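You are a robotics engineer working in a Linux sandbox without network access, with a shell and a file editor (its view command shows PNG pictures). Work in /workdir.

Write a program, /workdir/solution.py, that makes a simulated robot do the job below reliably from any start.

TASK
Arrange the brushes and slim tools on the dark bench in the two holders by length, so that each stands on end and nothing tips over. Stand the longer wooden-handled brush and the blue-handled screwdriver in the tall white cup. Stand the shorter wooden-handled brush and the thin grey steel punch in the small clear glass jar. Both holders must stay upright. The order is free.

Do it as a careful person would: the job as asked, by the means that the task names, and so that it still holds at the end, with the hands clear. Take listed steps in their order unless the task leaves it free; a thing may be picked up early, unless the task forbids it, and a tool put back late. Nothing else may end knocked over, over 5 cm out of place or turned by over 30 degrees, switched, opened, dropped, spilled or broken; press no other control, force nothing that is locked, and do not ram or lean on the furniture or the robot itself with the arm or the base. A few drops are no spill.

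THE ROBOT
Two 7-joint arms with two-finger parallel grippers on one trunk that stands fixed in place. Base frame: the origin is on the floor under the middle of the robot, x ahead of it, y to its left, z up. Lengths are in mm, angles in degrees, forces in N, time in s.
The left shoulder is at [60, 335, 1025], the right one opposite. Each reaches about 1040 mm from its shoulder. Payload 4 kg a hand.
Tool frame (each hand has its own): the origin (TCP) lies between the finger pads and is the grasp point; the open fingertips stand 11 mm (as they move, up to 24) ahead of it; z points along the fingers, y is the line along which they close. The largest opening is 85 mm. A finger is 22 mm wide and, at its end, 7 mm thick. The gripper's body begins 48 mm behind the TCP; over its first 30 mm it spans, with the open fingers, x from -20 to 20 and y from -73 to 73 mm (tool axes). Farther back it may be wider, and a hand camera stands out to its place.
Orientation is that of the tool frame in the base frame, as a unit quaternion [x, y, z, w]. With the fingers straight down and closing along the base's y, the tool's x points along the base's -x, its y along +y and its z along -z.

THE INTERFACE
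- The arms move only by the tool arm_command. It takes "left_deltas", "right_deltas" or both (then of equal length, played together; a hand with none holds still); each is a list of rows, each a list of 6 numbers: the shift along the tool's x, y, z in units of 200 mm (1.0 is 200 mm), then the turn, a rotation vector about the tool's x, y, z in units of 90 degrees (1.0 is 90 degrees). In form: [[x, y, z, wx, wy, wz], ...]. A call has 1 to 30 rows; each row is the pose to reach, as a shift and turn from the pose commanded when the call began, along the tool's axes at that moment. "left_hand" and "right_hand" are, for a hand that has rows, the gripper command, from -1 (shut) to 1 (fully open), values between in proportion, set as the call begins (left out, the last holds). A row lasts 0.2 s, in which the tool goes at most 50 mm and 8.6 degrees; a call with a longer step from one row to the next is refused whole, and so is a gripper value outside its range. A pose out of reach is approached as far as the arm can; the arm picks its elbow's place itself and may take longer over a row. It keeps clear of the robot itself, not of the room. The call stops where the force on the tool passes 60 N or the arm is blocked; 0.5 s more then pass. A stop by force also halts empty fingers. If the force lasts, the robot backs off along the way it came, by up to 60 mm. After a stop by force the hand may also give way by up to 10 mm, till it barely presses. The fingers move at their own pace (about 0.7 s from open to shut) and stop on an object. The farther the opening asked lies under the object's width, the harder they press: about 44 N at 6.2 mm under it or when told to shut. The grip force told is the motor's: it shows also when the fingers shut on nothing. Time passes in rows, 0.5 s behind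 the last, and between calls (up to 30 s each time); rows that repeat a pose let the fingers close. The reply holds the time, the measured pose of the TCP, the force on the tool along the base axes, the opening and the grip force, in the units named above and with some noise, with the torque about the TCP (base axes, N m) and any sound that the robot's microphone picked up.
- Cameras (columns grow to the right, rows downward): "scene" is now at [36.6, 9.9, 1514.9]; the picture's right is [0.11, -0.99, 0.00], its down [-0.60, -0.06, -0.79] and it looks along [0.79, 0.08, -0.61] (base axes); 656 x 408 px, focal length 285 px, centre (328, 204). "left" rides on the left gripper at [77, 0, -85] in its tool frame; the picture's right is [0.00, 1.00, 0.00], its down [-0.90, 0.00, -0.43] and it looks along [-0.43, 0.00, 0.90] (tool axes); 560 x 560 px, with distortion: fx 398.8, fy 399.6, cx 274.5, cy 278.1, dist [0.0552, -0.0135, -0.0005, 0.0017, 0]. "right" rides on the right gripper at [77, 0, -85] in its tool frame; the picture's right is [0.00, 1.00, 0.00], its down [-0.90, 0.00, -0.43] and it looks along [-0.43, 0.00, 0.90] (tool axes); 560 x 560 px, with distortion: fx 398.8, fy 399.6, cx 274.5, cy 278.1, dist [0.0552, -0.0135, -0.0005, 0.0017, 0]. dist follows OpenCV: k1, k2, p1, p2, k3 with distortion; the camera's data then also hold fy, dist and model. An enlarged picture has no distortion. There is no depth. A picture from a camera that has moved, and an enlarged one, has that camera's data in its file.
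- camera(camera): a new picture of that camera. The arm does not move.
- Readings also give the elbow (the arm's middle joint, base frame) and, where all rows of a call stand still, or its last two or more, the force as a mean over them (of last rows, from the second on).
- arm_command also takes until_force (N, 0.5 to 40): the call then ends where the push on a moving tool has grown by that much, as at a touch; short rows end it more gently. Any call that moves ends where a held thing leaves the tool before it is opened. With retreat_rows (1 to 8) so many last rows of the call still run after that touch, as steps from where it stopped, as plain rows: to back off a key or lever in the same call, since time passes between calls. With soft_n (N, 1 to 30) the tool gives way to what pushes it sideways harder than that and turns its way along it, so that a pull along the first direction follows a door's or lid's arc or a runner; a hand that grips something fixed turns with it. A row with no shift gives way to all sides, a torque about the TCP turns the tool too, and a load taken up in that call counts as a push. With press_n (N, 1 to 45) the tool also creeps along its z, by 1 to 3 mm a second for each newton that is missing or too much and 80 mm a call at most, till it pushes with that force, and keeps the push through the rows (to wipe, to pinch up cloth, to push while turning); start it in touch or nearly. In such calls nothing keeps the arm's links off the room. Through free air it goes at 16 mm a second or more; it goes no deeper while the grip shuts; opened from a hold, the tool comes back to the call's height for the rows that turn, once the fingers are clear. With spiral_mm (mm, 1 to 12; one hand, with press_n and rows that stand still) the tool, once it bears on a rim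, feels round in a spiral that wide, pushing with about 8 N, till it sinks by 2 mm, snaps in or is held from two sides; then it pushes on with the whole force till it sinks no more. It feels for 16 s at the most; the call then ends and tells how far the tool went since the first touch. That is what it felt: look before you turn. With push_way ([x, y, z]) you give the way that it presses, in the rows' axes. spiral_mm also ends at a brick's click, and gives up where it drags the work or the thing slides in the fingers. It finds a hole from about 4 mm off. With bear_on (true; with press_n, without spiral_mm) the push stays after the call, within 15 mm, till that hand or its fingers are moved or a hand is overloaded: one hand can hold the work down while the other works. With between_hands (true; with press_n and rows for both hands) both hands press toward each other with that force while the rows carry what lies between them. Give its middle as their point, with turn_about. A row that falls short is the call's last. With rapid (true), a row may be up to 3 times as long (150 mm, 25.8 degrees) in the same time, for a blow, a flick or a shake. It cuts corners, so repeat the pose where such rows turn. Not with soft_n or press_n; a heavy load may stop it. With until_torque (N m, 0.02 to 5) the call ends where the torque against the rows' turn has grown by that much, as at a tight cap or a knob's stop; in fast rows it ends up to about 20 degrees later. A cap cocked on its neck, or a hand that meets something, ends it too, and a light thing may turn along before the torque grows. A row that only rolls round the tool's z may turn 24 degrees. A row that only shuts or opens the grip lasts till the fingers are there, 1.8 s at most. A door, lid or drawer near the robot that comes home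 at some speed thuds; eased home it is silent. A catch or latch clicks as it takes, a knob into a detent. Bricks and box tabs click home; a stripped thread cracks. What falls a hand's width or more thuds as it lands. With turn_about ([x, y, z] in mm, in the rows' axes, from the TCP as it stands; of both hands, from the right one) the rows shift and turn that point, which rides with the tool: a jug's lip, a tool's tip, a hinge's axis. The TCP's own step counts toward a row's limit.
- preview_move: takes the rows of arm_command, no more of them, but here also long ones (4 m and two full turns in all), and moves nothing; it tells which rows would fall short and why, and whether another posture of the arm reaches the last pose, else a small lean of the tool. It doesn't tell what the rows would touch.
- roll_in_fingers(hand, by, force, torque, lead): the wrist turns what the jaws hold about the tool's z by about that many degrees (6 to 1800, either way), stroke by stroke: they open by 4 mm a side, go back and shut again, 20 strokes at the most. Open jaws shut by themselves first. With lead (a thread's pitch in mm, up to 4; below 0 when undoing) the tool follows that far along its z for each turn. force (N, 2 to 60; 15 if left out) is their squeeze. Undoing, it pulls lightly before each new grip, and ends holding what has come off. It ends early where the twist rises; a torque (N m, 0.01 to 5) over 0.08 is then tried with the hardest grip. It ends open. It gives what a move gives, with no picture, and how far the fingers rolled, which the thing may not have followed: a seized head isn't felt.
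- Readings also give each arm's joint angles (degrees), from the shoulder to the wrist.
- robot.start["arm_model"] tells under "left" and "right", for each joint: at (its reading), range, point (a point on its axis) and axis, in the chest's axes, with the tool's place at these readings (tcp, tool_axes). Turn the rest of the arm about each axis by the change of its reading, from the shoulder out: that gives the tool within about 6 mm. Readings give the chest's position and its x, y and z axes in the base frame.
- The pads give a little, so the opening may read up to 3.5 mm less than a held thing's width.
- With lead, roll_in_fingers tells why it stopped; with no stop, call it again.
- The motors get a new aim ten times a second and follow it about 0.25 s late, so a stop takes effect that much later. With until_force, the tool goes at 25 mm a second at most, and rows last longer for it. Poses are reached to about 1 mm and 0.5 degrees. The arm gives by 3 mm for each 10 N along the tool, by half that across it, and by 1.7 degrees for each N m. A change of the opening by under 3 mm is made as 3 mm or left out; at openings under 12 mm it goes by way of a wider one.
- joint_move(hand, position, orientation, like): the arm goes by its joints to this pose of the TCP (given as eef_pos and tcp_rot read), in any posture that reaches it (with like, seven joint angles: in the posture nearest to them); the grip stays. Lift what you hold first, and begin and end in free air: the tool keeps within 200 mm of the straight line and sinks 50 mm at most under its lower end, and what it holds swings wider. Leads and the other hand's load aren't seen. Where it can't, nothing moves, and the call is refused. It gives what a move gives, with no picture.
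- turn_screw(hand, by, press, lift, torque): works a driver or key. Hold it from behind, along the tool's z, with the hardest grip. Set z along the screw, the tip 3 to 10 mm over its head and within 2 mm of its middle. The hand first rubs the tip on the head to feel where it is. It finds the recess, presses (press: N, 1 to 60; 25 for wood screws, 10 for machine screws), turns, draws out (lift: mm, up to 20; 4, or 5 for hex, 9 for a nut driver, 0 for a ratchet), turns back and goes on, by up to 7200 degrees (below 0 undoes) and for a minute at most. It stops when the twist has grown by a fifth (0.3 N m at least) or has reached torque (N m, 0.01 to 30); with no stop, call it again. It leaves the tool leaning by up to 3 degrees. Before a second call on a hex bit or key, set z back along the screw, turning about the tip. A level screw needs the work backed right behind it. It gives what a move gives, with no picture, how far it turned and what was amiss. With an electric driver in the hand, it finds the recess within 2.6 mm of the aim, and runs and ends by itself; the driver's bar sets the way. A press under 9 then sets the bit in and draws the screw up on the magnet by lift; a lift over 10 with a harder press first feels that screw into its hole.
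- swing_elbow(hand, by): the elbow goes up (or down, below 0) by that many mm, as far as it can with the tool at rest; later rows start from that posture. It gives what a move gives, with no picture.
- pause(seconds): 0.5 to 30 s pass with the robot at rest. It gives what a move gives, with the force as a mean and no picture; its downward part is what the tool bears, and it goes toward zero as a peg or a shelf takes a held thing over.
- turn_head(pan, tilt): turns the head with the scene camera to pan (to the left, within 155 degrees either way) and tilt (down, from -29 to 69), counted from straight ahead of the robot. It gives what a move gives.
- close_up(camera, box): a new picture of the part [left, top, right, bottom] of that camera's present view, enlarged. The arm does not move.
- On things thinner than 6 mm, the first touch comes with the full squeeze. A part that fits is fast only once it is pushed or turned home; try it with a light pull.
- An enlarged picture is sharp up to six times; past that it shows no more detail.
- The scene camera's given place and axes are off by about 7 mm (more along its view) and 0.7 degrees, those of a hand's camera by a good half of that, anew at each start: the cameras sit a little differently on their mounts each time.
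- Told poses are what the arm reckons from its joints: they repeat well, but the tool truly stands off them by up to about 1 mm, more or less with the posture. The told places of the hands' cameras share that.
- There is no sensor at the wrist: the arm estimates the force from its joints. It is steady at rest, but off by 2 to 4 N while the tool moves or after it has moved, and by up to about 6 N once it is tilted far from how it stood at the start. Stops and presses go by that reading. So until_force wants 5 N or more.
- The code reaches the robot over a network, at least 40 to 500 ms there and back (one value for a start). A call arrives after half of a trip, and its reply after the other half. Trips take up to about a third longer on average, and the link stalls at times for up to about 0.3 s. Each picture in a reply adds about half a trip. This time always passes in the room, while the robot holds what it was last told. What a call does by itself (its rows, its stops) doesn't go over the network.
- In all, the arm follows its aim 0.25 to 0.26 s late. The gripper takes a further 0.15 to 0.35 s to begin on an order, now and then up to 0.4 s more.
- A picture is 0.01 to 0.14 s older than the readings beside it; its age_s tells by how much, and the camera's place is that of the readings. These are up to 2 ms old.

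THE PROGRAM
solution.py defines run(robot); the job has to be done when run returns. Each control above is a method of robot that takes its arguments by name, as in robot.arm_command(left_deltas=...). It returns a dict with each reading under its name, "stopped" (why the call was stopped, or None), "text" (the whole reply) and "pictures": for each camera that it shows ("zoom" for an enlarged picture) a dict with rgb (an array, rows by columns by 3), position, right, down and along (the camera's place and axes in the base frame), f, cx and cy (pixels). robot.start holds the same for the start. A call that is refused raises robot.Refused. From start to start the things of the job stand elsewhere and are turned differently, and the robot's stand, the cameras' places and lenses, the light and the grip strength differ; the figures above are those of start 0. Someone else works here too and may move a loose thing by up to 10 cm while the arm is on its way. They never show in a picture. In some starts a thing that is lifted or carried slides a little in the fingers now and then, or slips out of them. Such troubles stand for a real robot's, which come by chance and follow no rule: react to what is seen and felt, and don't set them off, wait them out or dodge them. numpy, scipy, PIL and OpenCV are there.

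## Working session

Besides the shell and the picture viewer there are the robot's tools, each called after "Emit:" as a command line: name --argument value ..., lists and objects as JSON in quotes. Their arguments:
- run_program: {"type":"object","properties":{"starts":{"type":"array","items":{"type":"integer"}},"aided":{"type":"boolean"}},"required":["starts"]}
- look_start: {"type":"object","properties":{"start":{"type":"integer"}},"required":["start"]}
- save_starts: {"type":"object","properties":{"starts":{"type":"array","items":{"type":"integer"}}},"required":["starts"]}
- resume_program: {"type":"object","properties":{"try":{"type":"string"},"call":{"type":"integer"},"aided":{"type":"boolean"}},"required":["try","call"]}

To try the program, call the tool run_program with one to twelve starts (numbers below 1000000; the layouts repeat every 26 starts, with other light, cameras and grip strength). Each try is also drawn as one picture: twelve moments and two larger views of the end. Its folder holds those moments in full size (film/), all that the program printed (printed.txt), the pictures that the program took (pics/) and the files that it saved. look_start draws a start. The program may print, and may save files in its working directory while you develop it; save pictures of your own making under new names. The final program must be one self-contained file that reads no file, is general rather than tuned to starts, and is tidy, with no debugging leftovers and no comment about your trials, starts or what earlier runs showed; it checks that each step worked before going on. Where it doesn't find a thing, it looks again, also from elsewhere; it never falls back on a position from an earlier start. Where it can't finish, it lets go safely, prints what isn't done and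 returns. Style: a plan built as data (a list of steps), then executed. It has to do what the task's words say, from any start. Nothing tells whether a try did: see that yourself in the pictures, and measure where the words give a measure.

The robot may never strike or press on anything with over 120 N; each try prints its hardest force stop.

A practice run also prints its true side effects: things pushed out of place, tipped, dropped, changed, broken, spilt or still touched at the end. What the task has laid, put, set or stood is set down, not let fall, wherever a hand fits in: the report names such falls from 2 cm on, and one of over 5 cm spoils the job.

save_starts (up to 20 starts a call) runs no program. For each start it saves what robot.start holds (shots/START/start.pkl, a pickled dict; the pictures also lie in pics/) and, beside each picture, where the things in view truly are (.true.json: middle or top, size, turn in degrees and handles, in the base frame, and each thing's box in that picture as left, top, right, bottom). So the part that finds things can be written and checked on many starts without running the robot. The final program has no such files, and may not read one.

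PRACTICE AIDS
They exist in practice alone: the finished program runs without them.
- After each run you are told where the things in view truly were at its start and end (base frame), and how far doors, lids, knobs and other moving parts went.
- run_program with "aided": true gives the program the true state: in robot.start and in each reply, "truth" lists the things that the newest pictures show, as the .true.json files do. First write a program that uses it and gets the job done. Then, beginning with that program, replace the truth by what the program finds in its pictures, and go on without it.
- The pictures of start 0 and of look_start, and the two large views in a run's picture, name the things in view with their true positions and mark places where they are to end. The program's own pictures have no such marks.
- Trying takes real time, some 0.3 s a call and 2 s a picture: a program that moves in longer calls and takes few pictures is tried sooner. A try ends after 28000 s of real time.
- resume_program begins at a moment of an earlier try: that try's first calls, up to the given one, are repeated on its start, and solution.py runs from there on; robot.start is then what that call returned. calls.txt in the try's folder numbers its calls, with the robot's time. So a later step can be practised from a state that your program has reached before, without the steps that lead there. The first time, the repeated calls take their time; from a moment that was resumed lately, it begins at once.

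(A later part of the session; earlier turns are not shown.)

```bash
cd /workdir/dev; cat p1_shapes.py p2_arm.py
```

```text
"""Stand two brushes, a screwdriver and a punch on end in a cup and a jar.

Each thing is gripped near one end with the fingers tilted toward its other end (its foot), turned
upright, lowered into its holder until it touches the floor, leant against the rim and let go.
Lengths are in mm, angles in degrees, poses are 4 x 4 matrices in the base frame.
"""
import itertools
from collections import Counter
from copy import copy
from dataclasses import dataclass, field, replace

import cv2
import numpy as np
from scipy.spatial import ConvexHull
from scipy.spatial.transform import Rotation

BENCH = 860.0
ALONG, ACROSS, UP = np.eye(3)


class Trouble(Exception):
    """A step did not work."""
    weight = 1


class Lost(Trouble):
    """A thing is not to be found anywhere."""
    weight = 4


# ---------------------------------------------------------------- poses

def unit(v):
    v = np.asarray(v, float)
    return v / np.maximum(np.linalg.norm(v, axis=-1, keepdims=True), 1e-9)


def heading(degrees):
    a = np.radians(degrees)
    return np.stack([np.cos(a), np.sin(a), np.zeros_like(a)], -1)


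def bearing(v):
    return np.degrees(np.arctan2(v[..., 1], v[..., 0]))


def pose(rotation=None, position=(0, 0, 0)):
    rotation = np.eye(3) if rotation is None else rotation
    position = np.asarray(position, float)
    T = np.zeros(np.broadcast_shapes(rotation.shape[:-2], position.shape[:-1]) + (4, 4))
    T[..., :3, :3], T[..., :3, 3], T[..., 3, 3] = rotation, position, 1.0
    return T


def turn(axis, degrees):
    """Rotation matrices about an axis."""
    vector = unit(axis) * np.radians(np.asarray(degrees, float))[..., None]
    return Rotation.from_rotvec(vector.reshape(-1, 3)).as_matrix().reshape(vector.shape + (3,))


def axes(z, x):
    """The rotation whose z is the given one and whose x is nearest to the given one."""
    z = unit(z)
    x = unit(x - z * np.sum(z * x, -1, keepdims=True))
    return np.stack([x, np.cross(z, x), np.broadcast_to(z, x.shape)], -1)


def shifted(T, by):
    return pose(T[..., :3, :3], T[..., :3, 3] + by)


def apply(T, points):
    return points @ np.swapaxes(T[..., :3, :3], -1, -2) + T[..., None, :3, 3]


def gap(A, B):
    """Shift and rotation vector from pose A to pose B, along A's axes."""
    D = np.linalg.inv(A) @ B
    return D[:3, 3], Rotation.from_matrix(D[:3, :3]).as_rotvec(degrees=True)


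def apart(A, B):
    """How much two poses differ, in mm; a degree counts as 2 mm."""
    shift, spin = gap(A, B)
    return max(np.linalg.norm(shift), 2 * np.linalg.norm(spin))


def lifted(points, height=0.0):
    """Points (x, y) with a height."""
    return np.concatenate([points, np.full_like(points[..., :1], height)], -1)


def between(A, B, count):
    shift, spin = gap(A, B)
    share = np.linspace(0, 1, count)[:, None]
    return A @ pose(Rotation.from_rotvec(share * spin, degrees=True).as_matrix(), share * shift)


# ---------------------------------------------------------------- the things

@dataclass
class Part:
    """A convex piece of a thing that is stretched along the thing's x."""
    colour: str
    corners: np.ndarray

    def __post_init__(self):
        self.low, self.high = self.corners.min(0), self.corners.max(0)
        self.faces = ConvexHull(self.corners).equations

    def hides(self, eye, points, margin):
        """Whether this piece, grown by the margin, lies between the eye and each point."""
        start = self.faces[:, :3] @ eye + self.faces[:, 3] - margin
        slope = (points - eye) @ self.faces[:, :3].T
        crossing = -start / np.where(slope == 0, 1e-9, slope)
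        return np.where(slope < 0, crossing, 0).max(1) < np.where(slope >= 0, crossing, 1).min(1).clip(max=1)


def block(colour, x0, x1, half_width, z0, z1, chamfer=3.0):
    low, high = np.array([x0, -half_width, z0]), np.array([x1, half_width, z1])
    signs = np.array(list(itertools.product((-1, 1), repeat=3)))
    halves = (high - low) / 2 - chamfer * (1 - np.eye(3))
    return Part(colour, (low + high) / 2 + (halves[:, None] * signs).reshape(-1, 3))


def shank(colour, sides, *stations):
    a = np.arange(sides) * 2 * np.pi / sides
    return Part(colour, np.array([(x, r * np.cos(t), r * np.sin(t)) for x, r in stations for t in a]))


@dataclass
class Rod:
    """A slim thing; its frame lies in its middle, with x toward the bristles or the tip."""
    name: str
    parts: list
    feet: tuple          # the ends (signs along x) on which it may stand
    grip_at: float       # distance of the grip from the other end
    rolls: tuple = (0,)  # the turns about x in which it can lie

    def __post_init__(self):
        self.corners = np.vstack([p.corners for p in self.parts])
        self.length = np.ptp(self.corners[:, 0])
        skin, capsules = [self.corners], []
        for p in self.parts:
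            middle, half = (p.low + p.high) / 2, (p.high - p.low) / 2
            rim = p.corners[np.abs(p.corners[:, 0] - middle[0]) < half[0] + 1e-6]
            ring = cv2.convexHull(rim[:, 1:].astype(np.float32))[:, 0]
            for x in np.arange(p.low[0] + 4, p.high[0] - 3, 6.0):
                skin.append(np.column_stack([np.full(len(ring), x), ring]))
            radius = half[2] + 0.7
            along, across = max(half[0] - radius / 2, 0), max(half[1] - half[2], 0)
            for y in {-across, across}:
                capsules.append((middle + [-along, y, 0], middle + [along, y, 0], radius))
        self.skin = np.vstack(skin)
        self.capsules = np.array([c[:2] for c in capsules])
        self.capsule_radii = np.array([c[2] for c in capsules])
        beads = [(a + (b - a) * s, r) for a, b, r in capsules
                 for s in np.linspace(0, 1, 2 + int(np.linalg.norm(b - a) / 12))]
        self.beads = np.array([[*centre, r] for centre, r in beads])
        body, xs = self.parts[0], np.arange(-self.length / 2 - 15, self.length / 2 + 16, 7.0)
        self.colour, self.width = body.colour, np.ptp(self.corners[:, 1:], axis=0).max()
        self.stations = np.outer(xs, [1, 0, 0]) + [0, 0, (body.low[2] + body.high[2]) / 2]
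        painted = np.any([(p.low[0] < xs) & (xs < p.high[0]) for p in self.parts if p.colour == self.colour], 0)
        self.paint = np.where(painted, 1 / painted.sum(), -0.6 / (~painted).sum())

    def resting(self, R, point, height):
        """The pose with this rotation and middle, raised or lowered till its lowest corner is at this height."""
        return pose(R, point * [1, 1, 0] + UP * (height - (R[..., 2, :] @ self.corners.T).min(-1))[..., None])

    def section(self, station):
        """Corners of the pieces that pads at this place along x would meet."""
        return np.vstack([p.corners for p in self.parts if p.low[0] < station + 6 and p.high[0] > station - 6])

    def lying(self, numbers):
        """Poses on the bench from x, y, yaw and roll."""
        numbers = np.asarray(numbers, float)
        return self.resting(turn(UP, numbers[..., 2]) @ turn(ALONG, numbers[..., 3]), numbers[..., :3], BENCH)


@dataclass
class Holder:
    name: str
    radius: float
    wall: float
    height: float
    floor: float

    def __post_init__(self):
        self.top, self.bore = BENCH + self.height, self.radius - self.wall
        base = self.radius * heading(np.arange(0, 360, 20))
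        self.rim = base + UP * self.height
        self.corners = np.vstack([base, self.rim])


SHORT_BRUSH = Rod("short brush", [block("wood", -65, 65, 6, 0, 12), block("dark", 43, 65, 8, -12, 0),
                                  block("wood", -61, -41, 6, -12, 0)], (1, -1), 17, (0, 90, 180, 270))
LONG_BRUSH = Rod("long brush", [block("wood", -100, 100, 11, 1, 15), block("brass", 28, 98, 9, -15, 1),
                                block("wood", -95, -75, 11, -15, 1)], (1, -1), 24, (0, 90, 180, 270))
PUNCH = Rod("punch", [shank("dark", 6, (-70, 5), (-68, 6), (20, 6)), shank("steel", 6, (20, 1.5), (70, 1.5))],
            (1,), 28)
SCREWDRIVER = Rod("screwdriver", [shank("blue", 6, (-90, 7), (-88, 10), (-80, 14), (-70, 14)),
                                  shank("dark", 6, (-70, 14), (-40, 14)),
                                  shank("blue", 6, (-40, 14), (-20, 14), (-5, 10)),
                                  shank("blue", 6, (-5, 10), (10, 12)),
                                  shank("steel", 6, (10, 3), (90, 3))], (1,), 21)
CUP = Holder("cup", 45.0, 3.2, 150.0, 4.5)
JAR = Holder("jar", 27.0, 2.0, 90.0, 4.2)
RODS = {r.name: r for r in (LONG_BRUSH, SHORT_BRUSH, SCREWDRIVER, PUNCH)}
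HOLDERS = {h.name: h for h in (CUP, JAR)}
THINGS = {**HOLDERS, **RODS}
TASKS = ((SHORT_BRUSH, JAR), (PUNCH, JAR), (LONG_BRUSH, CUP), (SCREWDRIVER, CUP))


# ---------------------------------------------------------------- the arms

HANDS = ("left", "right")
SHOULDER = {"left": np.array([60.0, 335.0, 1025.0]), "right": np.array([60.0, -335.0, 1025.0])}
SIGNS = {"left": np.array([-1, 1, 1, 1, 1, 1, 1]), "right": np.array([1, 1, -1, 1, -1, 1, -1])}
LINKS = (420.8, 314.4, 309.5)
JOINT_LOW = np.array([-168, -118, -168, 16, -168, -110, -168])
JOINT_HIGH = np.array([168, 118, 168, 139, 168, 110, 168])
SWIVELS = np.radians(np.arange(-50, 51, 10))
FLANGE = np.diag([-1.0, -1.0, 1.0])
FULL_OPENING = 85.0
PAD_HALF_WIDTH = 11.0


def forward(hand, joints):
    """Tool pose, elbow and wrist for joint angles."""
    q = joints * SIGNS[hand]
    R, point, points = np.eye(3), SHOULDER[hand], []
    for i in range(7):
        R = R @ turn((0, 1, 0) if i % 2 else UP, q[..., i])
        if i % 2:
            point = point + LINKS[i // 2] * R[..., 2]
            points.append(point)
    return pose(R @ FLANGE, point), points[0], points[1]


def wrapped(degrees):
    return (degrees + 180) % 360 - 180


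def zyz(R):
    """Both sets of z-y-z angles of rotations."""
    tilt = np.arccos(np.clip(R[..., 2, 2], -1, 1))
    first = np.degrees(np.stack([np.arctan2(R[..., 1, 2], R[..., 0, 2]), tilt,
                                 np.arctan2(R[..., 2, 1], -R[..., 2, 0])], -1))
    return first, wrapped(first * [1, -1, 1] + [180, 0, 180])


def postures(hand, T):
    """Joint angles for tool poses, by swivel and wrist flip, with their strain (inf: no posture), elbows, wrists."""
    R = T[..., None, :3, :3]
    wrist = T[..., None, :3, 3] - LINKS[2] * R[..., 2]
    span = np.linalg.norm(wrist - SHOULDER[hand], axis=-1, keepdims=True)
    line = (wrist - SHOULDER[hand]) / span
    rise = unit(UP - line * line[..., 2:])
    ahead = (span ** 2 + LINKS[0] ** 2 - LINKS[1] ** 2) / (2 * span)
    out = np.sqrt(np.maximum(LINKS[0] ** 2 - ahead ** 2, 1.0))
    elbow = SHOULDER[hand] + ahead * line + out * (np.cos(SWIVELS)[:, None] * rise
                                                   + np.sin(SWIVELS)[:, None] * np.cross(line, rise))
    upper, fore = unit(elbow - SHOULDER[hand]), unit(wrist - elbow)
    hinge = unit(np.cross(upper, fore))
    bend = np.degrees(np.arccos(np.clip(np.sum(upper * fore, -1, keepdims=True), -1, 1)))
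    one, other = zyz(np.stack([np.cross(hinge, upper), hinge, upper], -1))
    shoulder = np.where(np.abs(one[..., 2:]) <= 90, one, other)
    flips = zyz(np.stack([np.cross(hinge, fore), hinge, fore], -2) @ R @ FLANGE)
    q = np.concatenate([np.concatenate([shoulder, bend, flip], -1) for flip in flips], -2) * SIGNS[hand]
    room = np.minimum(q - JOINT_LOW, JOINT_HIGH - q)
    strain = (np.sum(np.maximum(1 - room / 25, 0) ** 2, -1) + 2 * np.maximum(1 - np.abs(q[..., 5]) / 25, 0)
              + np.tile(SWIVELS, 2) ** 2)
    elbow = np.concatenate([elbow, elbow], -2)
    return q, np.where(room.min(-1) >= 0, strain, np.inf), elbow, np.broadcast_to(wrist, elbow.shape)


def fingertip(opening):
    """How far the fingertips stand ahead of the TCP."""
    return np.sqrt(57.2 ** 2 - (opening / 2 - 6) ** 2) - 33


def finger_beads(opening):
    """Balls (x, y, z, radius) in the tool frame that cover the fingers."""
    tip, y = fingertip(opening), opening / 2
    pad = [(x, y + 3.5, tip - back, 4.5) for x in (-7, 0, 7) for back in (4, 11, 19, 27, 35)]
    backing = [(0, y + 7, tip - back, 7.5) for back in (13, 23, 33)]
    beads = np.array(pad + backing)
    return np.vstack([beads, beads * [1, -1, 1, 1]])


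def body_beads(opening):
    """Balls in the tool frame that cover the rest of the hand, its cameras and the wrist."""
    share = np.linspace(0, 1, 4)[:, None]
    tip, y = fingertip(opening), opening / 2
    outer = (1 - share) * [0, y + 22, tip - 52, 14] + share * [0, 54 + y / 6, -72 - y / 2.5, 14]
    inner = (1 - share) * [0, y + 6, tip - 48, 16] + share * [0, 14, -84, 21]
    side = np.vstack([outer, inner, [(0, 24, -90, 22), (58, 30, -155, 22)]])
    middle = [(0, 0, -68, 20), (80, 0, -101, 22), (55, 0, -116, 10), (58, 0, -155, 22)]
    barrel = [(0, 0, z, 43) for z in range(-128, -250, -28)] + [(0, 0, -275, 52), (0, 0, -310, 55)]
    return np.vstack([side, side * [1, -1, 1, 1], middle, barrel])


def link_beads(hand, elbow, wrist):
    share = np.linspace(0, 1, 6)[:, None]
    elbow, wrist = elbow[..., None, :], wrist[..., None, :]
    centres = np.concatenate([elbow + share * (wrist - elbow), elbow + 0.6 * share * (SHOULDER[hand] - elbow)], -2)
    return centres, np.full(12, 58.0)


def segment_distance(points, a, b):
    share = np.clip((points - a) @ (b - a) / max((b - a) @ (b - a), 1e-9), 0, 1)
    return np.linalg.norm(points - a - share[..., None] * (b - a), axis=-1)


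@dataclass
class Load:
    """What a hand holds: the thing, its pose in the tool frame, the end to go down and where along x it is gripped."""
    rod: Rod
    grip: np.ndarray
    foot: int
    station: float

    def __post_init__(self):
        self.width = np.ptp(self.rod.section(self.station)[:, 1:] @ self.grip[1, 1:3])

    def beads(self):
        return np.column_stack([apply(self.grip, self.rod.beads[:, :3]), self.rod.beads[:, 3]])

    def foot_point(self):
        return apply(self.grip, self.foot * self.rod.length / 2 * ALONG[None])[0]

    def twin(self):
        """What the fingers may hold instead: a brush the other way round, a six-sided tool by its flats."""
        if len(self.rod.feet) == 1:
            return replace(self, grip=self.grip @ pose(turn(ALONG, 30)))
        half_turn = pose(turn(np.cross(ALONG, self.grip[1, :3]), 180))
        return Load(self.rod, self.grip @ half_turn, -self.foot, -self.station)


SHARP, LOOSE, VAGUE = 2.0, 12.0, 25.0  # how far a place may be off: seen from near, just let go, otherwise


@dataclass
class World:
    """Where things are believed to be."""
    places: dict = field(default_factory=dict)   # name: pose (a holder's frame is the middle of its base)
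    doubt: dict = field(default_factory=dict)    # name: how far the place may be off
    inside: dict = field(default_factory=dict)   # name of a rod: name of the holder it stands in
    bench: object = None

    def contents(self, name):
        return [rod for rod, holder in self.inside.items() if holder == name and rod in self.places]

    def is_sharp(self, *names):
        return all(self.doubt.get(name) == SHARP for name in names)

    def put(self, name, T, doubt):
        """Note a thing's place on the bench; what stands in it goes along."""
        for rod in self.contents(name):
            shift = T[:3, 3] - self.places[name][:3, 3]
            self.places[rod] = shifted(self.places[rod], shift)
            if np.linalg.norm(shift) > LOOSE:
                self.doubt[rod] = LOOSE
        self.places[name], self.doubt[name] = T, doubt
        self.inside.pop(name, None)

    def let_go(self, load, tool, doubt):
        """Note where a load ends when it leaves the fingers: in a holder under its foot, or else on the bench."""
        name, T, foot = load.rod.name, tool @ load.grip, apply(tool, load.foot_point()[None])[0]
        for holder in HOLDERS.values():
            if holder.name in self.places and np.linalg.norm((foot - self.places[holder.name][:3, 3])[:2]) < holder.bore:
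                self.put(name, load.rod.resting(T[:3, :3], T[:3, 3], BENCH + holder.floor), doubt)
                self.inside[name] = holder.name
                return
        self.put(name, load.rod.lying([*T[:2, 3], bearing(T[:3, 0]), 0]), doubt)

    def without(self, *names):
        return replace(self, places={n: T for n, T in self.places.items() if n not in names})

    def clearance(self, centres, radii):
        """Least distance of sets of balls (last axis but one) to the things."""
        least = np.full(centres.shape[:-1], 1000.0)
        for name, T in self.places.items():
            if name in HOLDERS:
                h = HOLDERS[name]
                across = np.linalg.norm(centres[..., :2] - T[:2, 3], axis=-1) - h.radius + h.wall / 2
                distance = np.hypot(across, np.maximum(centres[..., 2] - h.top + h.wall / 2, 0)) - h.wall / 2
            else:
                rod = RODS[name]
                distance = np.min([segment_distance(centres, *apply(T, ends)) - r
                                   for ends, r in zip(rod.capsules, rod.capsule_radii)], 0)
            least = np.minimum(least, distance - self.doubt.get(name, 0))
        return (least - radii).min(-1)

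    def room(self, centres, radii):
        """Least distance to the things, the bench top, the wall behind it and the robot's trunk and head."""
        trunk = segment_distance(centres, np.array([-20.0, 0, 800]), np.array([-20.0, 0, 1520])) - 130
        fixed = np.minimum(centres[..., 2] - BENCH, trunk)
        if self.bench:
            fixed = np.minimum(fixed, self.bench.to_wall(centres))
        return np.minimum((fixed - radii).min(-1), self.clearance(centres, radii))


def hand_beads(opening, load=None):
    if load:
        return np.vstack([finger_beads(load.width), body_beads(load.width), load.beads()])
    return np.vstack([finger_beads(opening), body_beads(opening)])


def crowding(distance, wanted):
    return 2 * np.maximum(1 - distance / wanted, 0) ** 2


def best_posture(hand, poses, world, near=None):
    """The easiest posture that serves a run of close poses: its cost and its joint angles at the first."""
    q, strain, elbow, wrist = postures(hand, np.asarray(poses))
    cost = strain.max(0)
    if not np.isfinite(cost).any():
        return np.inf, None
    if len(q) > 1:
        jump = np.abs(np.diff(q[..., 4:], axis=0)).max((0, 2))
        cost = np.where(jump < 40, cost + jump / 40, np.inf)
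    room = world.room(*link_beads(hand, elbow, wrist)).min(0)
    cost = np.where(room > 25, cost + 2 * crowding(room, 110), np.inf)
    if near is not None:
        cost = cost + np.abs(q[0] - near) @ [1, 1, 0.5, 1, 1, 1, 0.5] / 250
    best = int(np.argmin(cost))
    return cost[best], q[0, best]


def arm_room(hand, joints, beads, world):
    """The room that the hand has, and that the links have."""
    T, elbow, wrist = forward(hand, joints)
    return np.stack([world.room(apply(T, beads[:, :3]), beads[:, 3]), world.room(*link_beads(hand, elbow, wrist))], -1)


def route(hand, start, goal, beads, world, margin, widening):
    """Joint angles to pass through, or None; away from its ends, the way has to widen to the margin."""
    ends = np.array([start, goal])
    at_ends = arm_room(hand, ends, beads, world) - 3
    end_points = forward(hand, ends)[0][:, :3, 3]

    def free(a, b):
        joints = np.linspace(a, b, 3 + int(np.abs(b - a).sum() / 3))
        away = np.linalg.norm(forward(hand, joints)[0][:, None, :3, 3] - end_points, axis=-1)
        needed = np.minimum(margin, (at_ends + widening * away[..., None]).min(1))
        return bool(np.all(arm_room(hand, joints, beads, world) >= needed))

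    def raised(joints, height):
        T = forward(hand, joints)[0]
        homeward = unit((SHOULDER[hand] - T[:3, 3]) * [1, 1, 0])
        for back in (0, 0.5, 1):
            q, strain = postures(hand, shifted(T, height * (UP + back * homeward)))[:2]
            change = np.where(np.isfinite(strain), np.abs(q - joints).sum(-1), np.inf)
            if change.min() < 60 + height / 2:
                return q[np.argmin(change)]
        return joints + np.array([0, -1, 0, 0, 0, 0, 0]) * height / 10 * np.cos(np.radians(joints[2]))

    if free(start, goal):
        return [goal]
    heights = (0, 40, 90, 150, 220, 300)
    firsts = {h: q for h in heights if free(start, q := raised(start, h) if h else start)}
    lasts = {h: q for h in heights if free(q := raised(goal, h) if h else goal, goal)}
    pairs = sorted(itertools.product(firsts, lasts), key=sum)
    for a, b in pairs:
        if free(firsts[a], lasts[b]):
            return [firsts[a]] * (a > 0) + [lasts[b]] * (b > 0) + [goal]
    chance = np.random.default_rng(0)
    for _ in range(150 if pairs else 0):
        a, b = pairs[chance.integers(len(pairs))]
        via = firsts[a] + chance.random(7) * (lasts[b] - firsts[a]) + chance.normal(0, 15, 7)
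        via = np.clip(via, JOINT_LOW, JOINT_HIGH)
        if free(firsts[a], via) and free(via, lasts[b]):
            return [firsts[a]] * (a > 0) + [via] + [lasts[b]] * (b > 0) + [goal]
    return None
```

```bash
cd /workdir/dev; cat p4_plan.py
```

```text
# ---------------------------------------------------------------- planning

TILTS = (35, 27, 43, 18, 10)
CAMERA_IN_TOOL = pose(axes([-0.431, 0, 0.902], np.array([0.0, 1, 0])), [77, 0, -85])


@dataclass(frozen=True)
class Style:
    """How a lying thing is taken: fingers tilted toward the foot, and turned off its length by skew."""
    hand: str
    foot: int
    tilt: float
    skew: float = 0.0
    middle: bool = False

    def kind(self):
        return self.hand, self.foot, self.tilt, self.middle


@dataclass
class Grip:
    style: Style
    high: np.ndarray
    near: np.ndarray
    at: np.ndarray
    joints: np.ndarray
    opening: float
    load: Load
    cost: float


@dataclass
class Insertion:
    approach: np.ndarray
    hover: np.ndarray
    deep: np.ndarray
    rest: np.ndarray
    away: np.ndarray
    joints: np.ndarray
    cost: float
    slack: float


@dataclass
class Laying:
    high: np.ndarray
    at: np.ndarray
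    joints: np.ndarray
    cost: float
    useful: bool


def nominal_load(rod, lying, style):
    """The tool pose that grips a lying thing square to its length, and the load that results."""
    bulk = max(rod.parts, key=lambda p: np.prod(p.high - p.low))
    station = (bulk.low[0] + bulk.high[0]) / 2 if style.middle else -style.foot * (rod.length / 2 - rod.grip_at)
    ahead = style.foot * unit(lying[:3, 0] * [1, 1, 0])
    across = np.cross(UP, ahead)
    sideways = rod.section(station) @ lying[:3, :3].T @ across
    point = apply(lying, np.array([[station, 0, 0]]))[0] + across * (sideways.max() + sideways.min()) / 2
    width, sine, cosine = np.ptp(sideways), np.sin(np.radians(style.tilt)), np.cos(np.radians(style.tilt))
    R = axes(sine * ahead - cosine * UP, ahead)
    lowest = BENCH + (1.0 if rod is PUNCH else 3.0)
    height = lowest + fingertip(width) * cosine + PAD_HALF_WIDTH * sine
    T = pose(R, point - R[:, 2] * (height - point[2]) / cosine)
    return T, point, Load(rod, np.linalg.inv(T) @ lying, style.foot, station)


def plan_grip(rod, lying, style, world, near=None):
    """The way to a grip in this style, or None."""
    others = world.without(rod.name)
    square, point, load = nominal_load(rod, lying, style)
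    at = pose(None, point) @ pose(turn(UP, style.skew)) @ pose(None, -point) @ square
    skew = np.radians(abs(style.skew))
    opening = load.width / np.cos(skew) + 24 * np.tan(skew) + 18
    homeward = unit((SHOULDER[style.hand] - at[:3, 3]) * [1, 1, 0])
    for back in (0.0, 0.4, 0.8):
        slope = UP + back * homeward
        poses = [shifted(at, h * slope) for h in (130, 85)] + [shifted(at, 40 * (UP + back * homeward / 2)), at]
        cost, joints = best_posture(style.hand, poses, others, near)
        if joints is None:
            continue
        path = np.concatenate([between(a, b, 4) for a, b in zip(poses, poses[1:])])
        room = min(others.clearance(apply(some, b[:, :3]), b[:, 3]).min() for some, b in
                   ((path, hand_beads(opening)), (path, hand_beads(0, load)), (path[:1], hand_beads(FULL_OPENING))))
        if room > 5:
            cost += crowding(room, 30) + back + abs(style.skew) / 15
            return Grip(style, poses[0], poses[2], at, joints, opening, load, cost)
    return None


def standing(load, facing, spot, height, lean=0.0, toward=UP):
    """Tool pose that faces this way and holds the load on end over a spot, its lowest point at this height."""
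    in_tool = axes(-load.foot * load.grip[:3, 0], UP)
    R = turn(np.cross(UP, toward), lean) @ axes(UP, heading(facing)) @ in_tool.T
    foot = R @ load.foot_point()
    lowest = (apply(load.grip, load.rod.corners) @ R[2]).min()
    return pose(R, (np.asarray(spot) - foot) * [1, 1, 0] + UP * (height - lowest))


def plan_insertion(hand, load, holder, world, near=None, thorough=True):
    """The best way to stand the load in the holder, or None."""
    others = world.without(load.rod.name)
    contents = others.contents(holder.name)
    vessel = World({n: world.places[n] for n in [holder.name] + contents})
    around = others.without(holder.name, *contents)
    centre, floor = world.places[holder.name][:3, 3], BENCH + holder.floor
    skin = apply(load.grip, load.rod.skin)
    body = hand_beads(load.width + 10)

    def clear(poses, beads, things):
        return things.clearance(apply(poses, beads[:, :3]), beads[:, 3])

    def course(facing, spot):
        hover, deep = standing(load, facing, spot, holder.top + 15), standing(load, facing, spot, floor + 8)
        return [shifted(hover, -45 * heading(facing))] + list(between(hover, deep, 5))

    def leaning(facing, spot):
        """The pose nearest to the wall in which the load leans outward; the first thing leans to a side."""
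        toward = unit(spot - centre) if contents else max(heading(facing + np.array([90, -90])), key=centre.dot)
        for lean in (5, 2.5, 0) if contents else (10, 8, 0):
            slide = np.arange(-14, 30, 0.5)[:, None] * toward
            poses = standing(load, facing, spot + slide, floor, lean, toward)
            fits = (vessel.clearance(apply(poses, skin), 0) > 2) & (clear(poses, body, vessel) > 1.5)
            fits &= np.linalg.norm((spot + slide - centre)[:, :2], axis=1) < holder.bore
            if fits.any():
                return poses[np.flatnonzero(fits)[-1]]
        return standing(load, facing, spot, floor)

    def freest_spot(facing):
        drops = np.linspace(0, holder.height - holder.floor, 4)[:, None] * UP
        sweep = (apply(standing(load, facing, np.zeros(3), floor), skin[::2]) + drops[:, None]).reshape(-1, 3)
        spot, reach = centre, holder.bore - 4
        for _ in range(3):
            spots = spot + lifted(np.array(list(itertools.product(np.linspace(-reach, reach, 7), repeat=2))))
            spots = spots[np.linalg.norm(spots - centre, axis=1) < holder.bore]
            slack = np.minimum(vessel.clearance(sweep + spots[:, None] * [1, 1, 0], 0),
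                               clear(standing(load, facing, spots, floor), body, vessel) + 5)
            spot, reach = spots[np.argmax(slack)], reach / 3
        return spot, slack.max()

    radial = bearing(centre - SHOULDER[hand])
    options = []
    for facing in radial + np.array([0, 8, -8, 16, -16, 25, -25, 35, -35, 50, -50, 65, -65, 85, -85]):
        poses = course(facing, centre)
        cost, joints = best_posture(hand, poses, others, near)
        if joints is not None:
            room = clear(np.array(poses), hand_beads(0, load), around).min()
            tops = [apply(world.places[n], RODS[n].corners) for n in contents]
            behind = sum(max(0.5 - unit((c[np.argmax(c[:, 2])] - centre) * [1, 1, 0]) @ heading(facing), 0) for c in tops)
            if room > 6:
                options.append((cost + crowding(room, 40) + 2 * behind, facing))
    best = None
    for cost, facing in sorted(options)[:5 if thorough else 3]:
        if best and (cost > best.cost or not thorough):
            break
        spot, slack = freest_spot(facing)
        if slack < 2:
            continue
        poses, rest = course(facing, spot), leaning(facing, spot)
        away = shifted(rest, -70 * rest[:3, 2] + 10 * UP)
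        joints = best_posture(hand, poses + [rest, away], others, near)[1]
        path = np.array(poses + [rest, away])
        if joints is None or clear(path, body, around).min() < 5 or clear(path, body, vessel).min() < 0:
            continue
        cost += crowding(slack, 9)
        if not best or cost < best.cost:
            best = Insertion(poses[0], poses[1], poses[-1], rest, away, joints, cost, slack)
    return best


def insertion_costs(rod, lying, holder, world):
    """For each style of grip from which the thing could be stood in the holder, what that costs."""
    costs = {}
    for hand, foot, tilt in itertools.product(HANDS, rod.feet, TILTS):
        style = Style(hand, foot, tilt)
        way = plan_insertion(hand, nominal_load(rod, lying, style)[2], holder, world, thorough=False)
        if way:
            costs[style] = way.cost + abs(tilt - TILTS[0]) / (12 if rod is PUNCH else 20)
    return costs


def plan_direct(rod, lying, costs, world, skews=(0, 12, -12)):
    """The best grip from which the thing can go straight to its holder, or None."""
    best = None
    for style, cost in sorted(costs.items(), key=lambda item: item[1]):
        for skew in skews:
            if best and cost + abs(skew) / 15 > best.cost:
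                break
            grip = plan_grip(rod, lying, replace(style, skew=skew), world)
            if grip and (not best or grip.cost + cost < best.cost):
                grip.cost += cost
                best = grip
    return best


def plan_laying(hand, load, world, costs, start):
    """The best way to lay the load down near a pose, if possible so that it can go to its holder from there."""
    rod, others = load.rod, world.without(load.rod.name)
    length = load.grip[:3, 0]
    attitude = axes(unit(-UP + length * length[2]), length).T @ load.grip[:3, :3]
    roll = np.degrees(np.arctan2(attitude[2, 1], attitude[1, 1]))
    easiest = dict(sorted(costs.items(), key=lambda item: item[1])[:5])
    beads = np.vstack([hand_beads(load.width + 16), load.beads()])
    options = np.array([(*spot, yaw, roll) for spot in world.bench.spots(50, 60) for yaw in range(0, 360, 30)])
    options = options[world.bench.is_bare(apply(rod.lying(options), rod.stations)).all(1)]
    efforts = (np.linalg.norm(options[:, :2] - start[:2, 3], axis=1) / 250
               + np.abs(wrapped(options[:, 2] - bearing(start[:3, 0]))) / 180)
    found = []
    for i in np.argsort(efforts)[:700]:
        lying = rod.lying(options[i])
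        at = lying @ np.linalg.inv(load.grip)
        poses = np.array([shifted(at, h * UP) for h in (70, 35, 0)])
        cost, joints = best_posture(hand, poses, others)
        if joints is None or others.clearance(apply(poses, beads[:, :3]), beads[:, 3]).min() < 25:
            continue
        onward = plan_direct(rod, lying, easiest, others, skews=(0,))
        found.append(Laying(poses[0], at, joints, efforts[i] + cost + (onward.cost if onward else 50), bool(onward)))
        if sum(laying.useful for laying in found) >= 20:
            break
    return min(found, key=lambda laying: laying.cost, default=None)


def plan_relay(rod, lying, costs, world, tried):
    """A grip in the middle by which the thing can be laid where a direct grip is possible, or None."""
    styles = [Style(*values, True) for values in
              itertools.product(HANDS, (1, -1), (0, 15, 30, 43), (0, 15, -15, 30, -30, 45, -45))]
    grips = filter(None, (plan_grip(rod, lying, style, world) for style in styles))
    for grip in sorted(grips, key=lambda g: g.cost + tried[g.style.kind()])[:6]:
        laying = plan_laying(grip.style.hand, grip.load, world, costs, lying)
        if laying and laying.useful:
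            return grip
    return None


FROM_ABOVE = list(itertools.product((88, 72, 58, 45), (230, 290, 380)))  # elevations and distances of the camera
PAST_A_LOAD = list(itertools.product((50, 38, 62), (240, 300, 380)))
FROM_AFAR = list(itertools.product((88, 70, 55, 42), (450, 550)))


def plan_looks(hand, target, size, world, near, load, stances):
    """Costs, tool poses and joint angles from which the hand's camera sees a ball of this size."""
    radial = bearing(target - SHOULDER[hand])
    beads = hand_beads(FULL_OPENING, load)
    in_the_way = World({n: T for n, T in world.places.items() if np.linalg.norm((T[:3, 3] - target)[:2]) > size})
    for (elevation, distance), swing, aside, spin in itertools.product(
            stances, (0, 25, -25, 55, -55), (-19, 19) if load else (0,), (1, -1)):
        ray = np.cos(np.radians(elevation)) * heading(radial + swing) - np.sin(np.radians(elevation)) * UP
        R = axes(ray, spin * heading(radial + swing - 90)) @ turn(ACROSS, aside) @ turn(ALONG, -8)
        T = pose(R, target - distance * ray) @ np.linalg.inv(CAMERA_IN_TOOL)
        cost, joints = best_posture(hand, [T], world, near)
        if joints is None or world.room(apply(T, beads[:, :3]), beads[:, 3]) < 30:
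            continue
        sight = target + np.r_[np.linspace(-distance, -size - 20, 12), (BENCH - target[2]) / ray[2]][:, None] * ray
        cost += 2 * crowding(in_the_way.clearance(sight, 0), size + 10)
        cost += abs(stances[0][0] - elevation) / 40 + (distance - stances[0][1]) / 150
        if load:
            cost += min(crowding(world.bench.inset((T @ load.grip)[:3, 3]), 100), 2)
        yield cost, T, joints
```

```bash
cd /workdir/dev; cat p3_vision.py
```

```text
# ---------------------------------------------------------------- matching shapes to pictures

OPPONENTS = np.array([[1 / 3, 1, 0], [1 / 3, -1, 1], [1 / 3, 0, -1]], np.float32)  # brightness, red, yellow
TINTS = {"wood": lambda light, warmth: 0.6 * light + 3.0 * warmth,
         "blue": lambda light, warmth: -1.2 * warmth,
         "dark": lambda light, warmth: -2.2 * light - 2.8 * np.abs(warmth)}


def camera_pose(picture):
    return pose(np.column_stack([picture[name] for name in ("right", "down", "along")]), picture["position"])


class View:
    """A picture with its camera, and maps of its edges and colours."""

    def __init__(self, picture, shift=0.0):
        self.origin, self.axes = picture["position"] + np.asarray(shift), camera_pose(picture)[:3, :3].T
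        self.focal = np.array([picture["f"], picture.get("fy", picture["f"])])
        self.centre = np.array([picture["cx"], picture["cy"]]) - 0.5
        self.dist = picture.get("dist", np.zeros(5))
        self.colours = cv2.GaussianBlur(np.log(picture["rgb"].astype(np.float32) + 10) @ OPPONENTS, (0, 0), 1.0)
        self.open = np.ones(self.colours.shape[:2], np.float32)
        dy, dx = np.gradient(self.colours, axis=(0, 1))
        grain = np.median(dx ** 2 + dy ** 2, axis=(0, 1)) + 1e-6
        xx, yy, xy = ((a * b / grain).sum(-1) for a, b in ((dx, dx), (dy, dy), (dx, dy)))
        self.edges = np.dstack([yy - xx, -2 * xy]) / (cv2.dilate(xx + yy, np.ones((5, 5))) + 20)[..., None]
        self.blurred = {}

    def project(self, points):
        p = ((points - self.origin) @ self.axes.T).astype(np.float32)
        x, y = (np.clip(p[..., i] / np.maximum(p[..., 2], 1), -2, 2) for i in (0, 1))
        if self.dist.any():
            k1, k2, p1, p2, _ = self.dist.tolist()
            r2 = np.minimum(x * x + y * y, 1.5)
            scale = 1 + r2 * (k1 + k2 * r2) + 2 * p1 * y + 2 * p2 * x
            x, y = x * scale + p2 * r2, y * scale + p1 * r2
        return np.stack([x, y], -1) * self.focal.astype(np.float32) + self.centre.astype(np.float32)

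    def scale(self, point):
        """Pixels for each mm at a point."""
        return self.focal[0] / max((point - self.origin) @ self.axes[2], 50)

    def covered(self, points, margin=1):
        """A map that is 1 within the hull of these points."""
        mask = np.zeros_like(self.open)
        if np.any((points - self.origin) @ self.axes[2] > 10):
            hull = cv2.convexHull(self.project(points).round().astype(np.int32))
            cv2.polylines(cv2.fillConvexPoly(mask, hull, 1), [hull], True, 1, 2 * margin)
        return mask

    def hide(self, mask):
        self.open, self.blurred = self.open * (mask < 0.5), {}

    def hide_thing(self, thing, T, margin):
        """Hide a holder or a rod at this pose, and so many mm round it."""
        for piece in thing.parts if thing.name in RODS else [thing]:
            self.hide(self.covered(apply(T, piece.corners), 1 + int(margin * self.scale(T[:3, 3]))))

    def sample(self, image, pixels):
        flat = pixels.reshape(-1, 2)
        padded = np.pad(flat, ((0, 1024 - len(flat) % 1024), (0, 0))).reshape(-1, 1024, 2)
        values = cv2.remap(image, padded, None, cv2.INTER_LINEAR).reshape((-1,) + image.shape[2:])
        return values[:len(flat)].reshape(pixels.shape[:-1] + image.shape[2:])

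    def sees(self, points):
        return self.sample(self.open, self.project(points)) > 0.5

    def tint(self, rod, near):
        """From 0 to 1: where stripes of a thing's width, at the distance of this point, stand out in its colour."""
        width = rod.width * self.scale(near)
        stripes = TINTS[rod.colour](self.colours[..., 0], self.colours[..., 1] + self.colours[..., 2])
        for operation, size in ((cv2.MORPH_TOPHAT, 1.7 * width + 4), (cv2.MORPH_CLOSE, 0.8 * width * (rod is PUNCH))):
            stripes = cv2.morphologyEx(stripes, operation, np.ones((int(size) | 1,) * 2))
        if rod is SHORT_BRUSH:  # a gaudy yellow handle is not wood
            stripes *= cv2.erode(np.uint8(self.colours[..., 2] < 0.95), np.ones((int(30 * self.scale(near)) | 1,) * 2))
        return cv2.GaussianBlur(np.clip(1.4 * stripes - 0.4, 0, 1), (0, 0), width / 9) * self.open

    def plain(self, points, reach):
        """A map that is 0 within reach of all that is brighter or more colourful than the bench at these points."""
        reach *= self.scale(points.mean(0))
        excess = self.colours - np.median(self.sample(self.colours, self.project(points)), 0)
        plain = (excess[..., 0] < 0.5) & (np.linalg.norm(excess[..., 1:], axis=-1) < 0.35)
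        return cv2.erode(plain.astype(np.float32), np.ones((2 * int(reach) + 1,) * 2))

    def match(self, blur, points, directions, weights=1.0, least=0.55):
        """From 0 to 1: how well the picture's edges follow outlines, given as points with their directions."""
        if blur not in self.blurred:
            maps = np.dstack([self.edges * self.open[..., None], self.open])
            self.blurred[blur] = cv2.GaussianBlur(maps, (0, 0), blur) if blur else maps
        pixels = self.project(points)
        x, y = np.moveaxis(unit(self.project(points + directions) - pixels), -1, 0)
        a, b, seen = np.moveaxis(self.sample(self.blurred[blur], pixels), -1, 0)
        weights = np.broadcast_to(weights, seen.shape)
        along = np.sum(weights * (a * (x * x - y * y) + b * 2 * x * y), -1)
        return along / np.maximum(np.sum(weights * seen, -1), least * weights.sum(-1))


def climb(score, start, spread, blurs, count=96):
    """Improve parameters by sampling ever closer round the best ones, on ever sharper edges."""
    chance = np.random.default_rng(0)
    best, scatter = np.array(start, float), np.diag(np.square(spread, dtype=float))
    for blur in blurs:
        steps = chance.standard_normal((count // 2, len(best))) @ np.linalg.cholesky(scatter).T
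        steps = np.vstack([steps, -steps])
        steps = steps[np.argsort(-score(best + steps, blur))[:count // 8]]
        best, scatter = best + steps.mean(0), 0.25 * scatter + 0.75 * steps.T @ steps / len(steps)
    return best


ROUGH, FINE = (3, 3, 3, 1.5, 1.5, 1.5), (1.5, 1.5, 1.5, 0, 0, 0, 0, 0, 0, 0)


def grid(centre, reach, step):
    """Points of a square grid within a circle."""
    line = np.arange(-(reach // step), reach // step + 1) * step
    points = np.stack(np.meshgrid(line, line), -1).reshape(-1, 2)
    return centre[:2] + points[np.linalg.norm(points, axis=1) <= reach]


def distinct(guesses, scores, spread, count):
    """The best guesses that differ from each other by more than the spread."""
    guesses, picked = guesses[np.argsort(-scores)[:4000]], []
    while len(guesses) and len(picked) < count:
        picked.append(guesses[0])
        guesses = guesses[np.any(np.abs(guesses - guesses[0]) > spread, axis=1)]
    return picked


def outline(view, rod, T):
    """Points and directions, in the thing's frame, of the outlines of its pieces where they are to be seen."""
    eye, samples = apply(np.linalg.inv(T), view.origin[None])[0], []
    for part in rod.parts:
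        pixels = view.project(apply(T, part.corners))
        hull = cv2.convexHull(pixels, returnPoints=False)[:, 0]
        lines = np.array([[*(a + share * (b - a)), *unit(b - a)] for i, j in zip(hull, np.roll(hull, 1))
                          for a, b in [part.corners[[i, j]]]
                          for share in np.linspace(0, 1, 1 + int(1.3 * np.linalg.norm(pixels[i] - pixels[j]) ** 0.5))[1:-1]]
                         ).reshape(-1, 6)
        for other in rod.parts:
            if other is not part:
                lines = lines[~other.hides(eye, lines[:, :3], 0.4 if other.colour == part.colour else -0.4)]
        samples.append(lines)
    return np.hsplit(np.vstack(samples), 2)


def refine(view, rod, place, start, spread, blurs, doubt=np.inf):
    """Fit a thing's outline to the edges; place turns numbers into poses. Gives the match and the numbers."""
    points, directions = outline(view, rod, place(start))
    if not len(points):
        return 0.0, start

    def score(numbers, blur):
        T = place(numbers)
        match = view.match(blur, apply(T, points), directions @ np.swapaxes(T[..., :3, :3], -1, -2))
        return match - 0.03 * np.log1p(np.sum((numbers / doubt) ** 2, -1)) / (1 + blur)

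    best = climb(score, start, spread, blurs)
    return score(best, 0), best


def search(view, rod, tint, place, guesses, spread, tries, variants, hints=()):
    """Pick guesses by colour, then fit them and the hints to the edges. Gives the best one's quality and pose."""
    def painted(numbers):
        pixels = view.project(apply(place(numbers), rod.stations))
        return view.sample(tint, pixels) @ rod.paint / np.maximum(view.sample(view.open, pixels) @ rod.paint.clip(0), 0.55)

    def quality(match, numbers, handicap):
        return match * np.clip(0.3 + painted(numbers), 0.3, 1) - handicap, numbers, handicap

    scores = np.concatenate([painted(some) for some in np.array_split(guesses, 1 + len(guesses) // 20000)])
    picked = np.unique([guess for apartness, count in ((2.5, tries), (6, tries), (20, 3))
                        for guess in distinct(guesses, scores, apartness * spread, count)], axis=0)
    fits = [quality(*refine(view, rod, place, numbers, spread, ROUGH), handicap)
            for guess in [*picked, *hints] for numbers, handicap in variants(guess)]
    for count, share, blurs in ((10, 0.8, ROUGH), (5, 0.5, FINE)):
        fits = [quality(*refine(view, rod, place, numbers, spread * share, blurs), handicap)
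                for _, numbers, handicap in sorted(fits, key=lambda fit: -fit[0])[:count]]
    best = max(fits, key=lambda fit: fit[0])
    return best[0], place(best[1])


def match_lying(view, rod, spots, last):
    """The best pose of a thing that lies with a point of its body over one of the spots; last is its former pose."""
    anchor = rod.stations[rod.paint > 0][np.sum(rod.paint > 0) // 2]
    points = lifted(spots, rod.lying([0, 0, 0, 0])[2, 3] + anchor[2])
    points = points[view.sees(points)]
    if not len(points):
        return 0.0, None
    tint = view.tint(rod, points.mean(0)) * (view.plain(points, 8) if rod is PUNCH else 1)
    strength = view.sample(tint, view.project(points))
    points = points[np.argsort(-strength)[:min(1200, np.sum(strength > 0.15))]]
    if not len(points):
        return 0.0, None
    yaws = np.tile(np.arange(0, 180, 5.0), len(points))
    middles = np.repeat(points, 36, axis=0) - anchor[0] * heading(yaws)
    guesses = np.column_stack([middles[:, :2], yaws, 0 * yaws])
    hints, pointing = ([], UP) if last is None else ([np.array([*last[:2, 3], bearing(last[:3, 0]), 0])], last[:3, 0])

    def variants(numbers):
        flipped = numbers + [*(2 * anchor[0] * heading(numbers[2])[:2]), 180, 0]
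        return [(n + [0, 0, 0, roll], 0.04 * (roll > 0) + 0.06 * (heading(n[2]) @ pointing < 0))
                for n in (numbers, flipped) for roll in rod.rolls]

    return search(view, rod, tint, rod.lying, guesses, np.array([4, 4, 3, 1e-3]), 16 // len(rod.rolls), variants, hints)


def match_standing(view, rod, holder, centre):
    """The best pose of a thing that stands in a holder, from where its axis meets the floor and the rim's level."""
    def place(numbers):
        foot, up = centre + lifted(numbers[..., :2]), unit(lifted(numbers[..., 2:4] - numbers[..., :2], holder.height))
        R = axes(up, heading(numbers[..., 4])) @ turn(ACROSS, 90 * np.sign(numbers[..., 5]))
        return rod.resting(R, foot + up * rod.length / 2 - R[..., 2] * rod.stations[0, 2], BENCH + holder.floor)

    def variants(numbers):
        spins = range(0, 360, 45) if len(rod.rolls) > 1 else (0, 30)
        return [(np.array([*numbers[:4], spin, foot]), 0) for spin in spins for foot in rod.feet]

    feet, rims = (grid(np.zeros(2), holder.bore - 3, holder.bore / count) for count in (4.5, 8))
    guesses = np.array([[*foot, *rim, 0, 1] for foot in feet for rim in rims])
    spread = np.array([3, 3, 2, 2, 15, 1e-3])
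    tint = view.tint(rod, centre + UP * rod.length / 2)
    return search(view, rod, tint, place, guesses, spread, 4 if len(rod.rolls) > 1 else 14, variants)


def holder_outline(view, holder, spots):
    """Points, directions and weights on the rim, floor, base and sides of a holder that stands on each spot."""
    base = lifted(spots, BENCH)
    away = view.origin - base
    facing, distance = bearing(away)[..., None], np.linalg.norm(away[..., :2], axis=-1, keepdims=True)
    side, aslant = np.degrees(np.arccos(np.minimum(holder.radius / distance, 1))), distance > 1.4 * holder.radius
    circle, shares = facing + np.arange(0, 360, 12.0), np.linspace(0.1, 0.9, 10)
    curves = [(circle, holder.radius, holder.height, 1), (circle + 6, holder.bore, holder.height, 1),
              (circle, holder.bore, holder.floor, holder is JAR),
              (facing + side * (2 * shares - 1), holder.radius, 0, aslant)]
    points = [base[..., None, :] + radius * heading(angles) + UP * height for angles, radius, height, _ in curves]
    directions = [heading(curve[0] + 90) for curve in curves]
    weights = [np.ones_like(curve[0]) * curve[3] for curve in curves]
    for angle in (facing + side, facing - side):
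        points.append(base[..., None, :] + holder.radius * heading(angle) + np.outer(shares, UP * holder.height))
        directions.append(np.zeros_like(points[-1]) + UP)
        weights.append(weights[3])
    return np.concatenate(points, -2), np.concatenate(directions, -2), np.concatenate(weights, -1)


def match_holder(view, holder, spots):
    """The best pose of a holder that stands upright on one of the spots."""
    def score(numbers, blur):
        return view.match(blur, *holder_outline(view, holder, numbers))

    if not len(spots):
        return 0.0, None
    scores = np.concatenate([score(some, 1.5) for some in np.array_split(spots, 1 + len(spots) // 5000)])
    fits = [climb(score, spot, [1.5, 1.5], FINE, 32) for spot in distinct(spots, scores, 6, 5)]
    best = max(fits, key=lambda spot: score(spot, 0))
    return score(best, 0), pose(None, [*best, BENCH])


def match_mount(view, tool, opening):
    """How far the hand's camera truly sits from its told place, in the tool frame, going by the pads' edges."""
    edges = [((11, 7.3, -5), (11, 7.3, -36.5)), ((11, 2.1, -5), (11, 2.1, -36.5)), ((11, 2.1, -36.5), (11, 7.3, -36.5)),
             ((-9.9, 0, -5), (-9.9, 0, -36.5)), ((-6, 0, 0), (6, 0, 0)), ((10.3, 1, -1), (10.3, 6, -1))]
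    points = np.vstack([np.linspace(a, b, 9)[1:-1] for a, b in edges]) + [0, opening / 2, fingertip(opening)]
    directions = np.repeat([unit(np.subtract(b, a)) for a, b in edges], 7, axis=0)
    points, directions = (np.vstack([v, v * [1, -1, 1]]) for v in (points, directions))

    def score(shifts, blur):
        return view.match(blur, apply(tool, points - shifts[..., None, :]), directions @ tool[:3, :3].T)

    guesses = np.array(list(itertools.product(np.arange(-10.5, 11, 1.5), repeat=3)))
    best = climb(score, guesses[np.argmax(score(guesses, 3))], [1.2] * 3, FINE)
    return score(best, 0), best


def hide_fingers(view, tool, opening):
    tip, y = fingertip(opening), opening / 2
    finger = np.array([(11, y, tip), (-11, y, tip), (11, y + 14, tip), (-11, y, tip - 40), (19, y + 3, -45),
                       (19, y + 60, -25), (19, y + 40, -70), (-19, y, -70)])
    for side in (1, -1):
        view.hide(view.covered(apply(tool, finger * [1, side, 1]), 4))


def match_held(view, tool, load):
    """The pose in the tool frame of a thing that may have slid between the pads since it was last seen."""
    normal = np.cross(load.grip[:3, 0], ACROSS)

    def place(numbers):
        return tool @ pose(turn(ACROSS, numbers[..., 3]) @ turn(normal, numbers[..., 4]), numbers[..., :3]) @ load.grip

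    def best_of(starts, share, blurs):
        spread, doubt = share * np.array([1.5, 0.5, 1.5, 2, 0.4]), np.array([1.5, 1.5, 1.5, 2.5, 1.5])
        return max((refine(view, load.rod, place, start, spread, blurs, doubt) for start in starts), key=lambda fit: fit[0])

    numbers = best_of(np.outer([0, -7, 7, -16, 16, -28, 28, -42, 42], [0, 0, 0, 1.0, 0]), 1, ROUGH + FINE)[1]
    lengthwise = turn(ACROSS, numbers[3]) @ load.grip[:3, 0]
    match, numbers = best_of(numbers + np.outer([0, -6, 6, -13, 13], [*lengthwise, 0, 0]), 0.6, FINE)
    return match, np.linalg.inv(tool) @ place(numbers)


def mosaic(tiles):
    """One picture out of equally enlarged parts of the same view."""
    corners = -np.array([(tile["cx"], tile["cy"]) for tile in tiles])
    offsets, (height, width, _) = (corners - corners.min(0)).round().astype(int), tiles[0]["rgb"].shape
    rgb = np.zeros((offsets[:, 1].max() + height, offsets[:, 0].max() + width, 3), np.uint8)
    for tile, (x, y) in zip(tiles, offsets):
        rgb[y:y + height, x:x + width] = tile["rgb"]
    return dict(tiles[0], rgb=rgb, cx=-corners[:, 0].min(), cy=-corners[:, 1].min())
```

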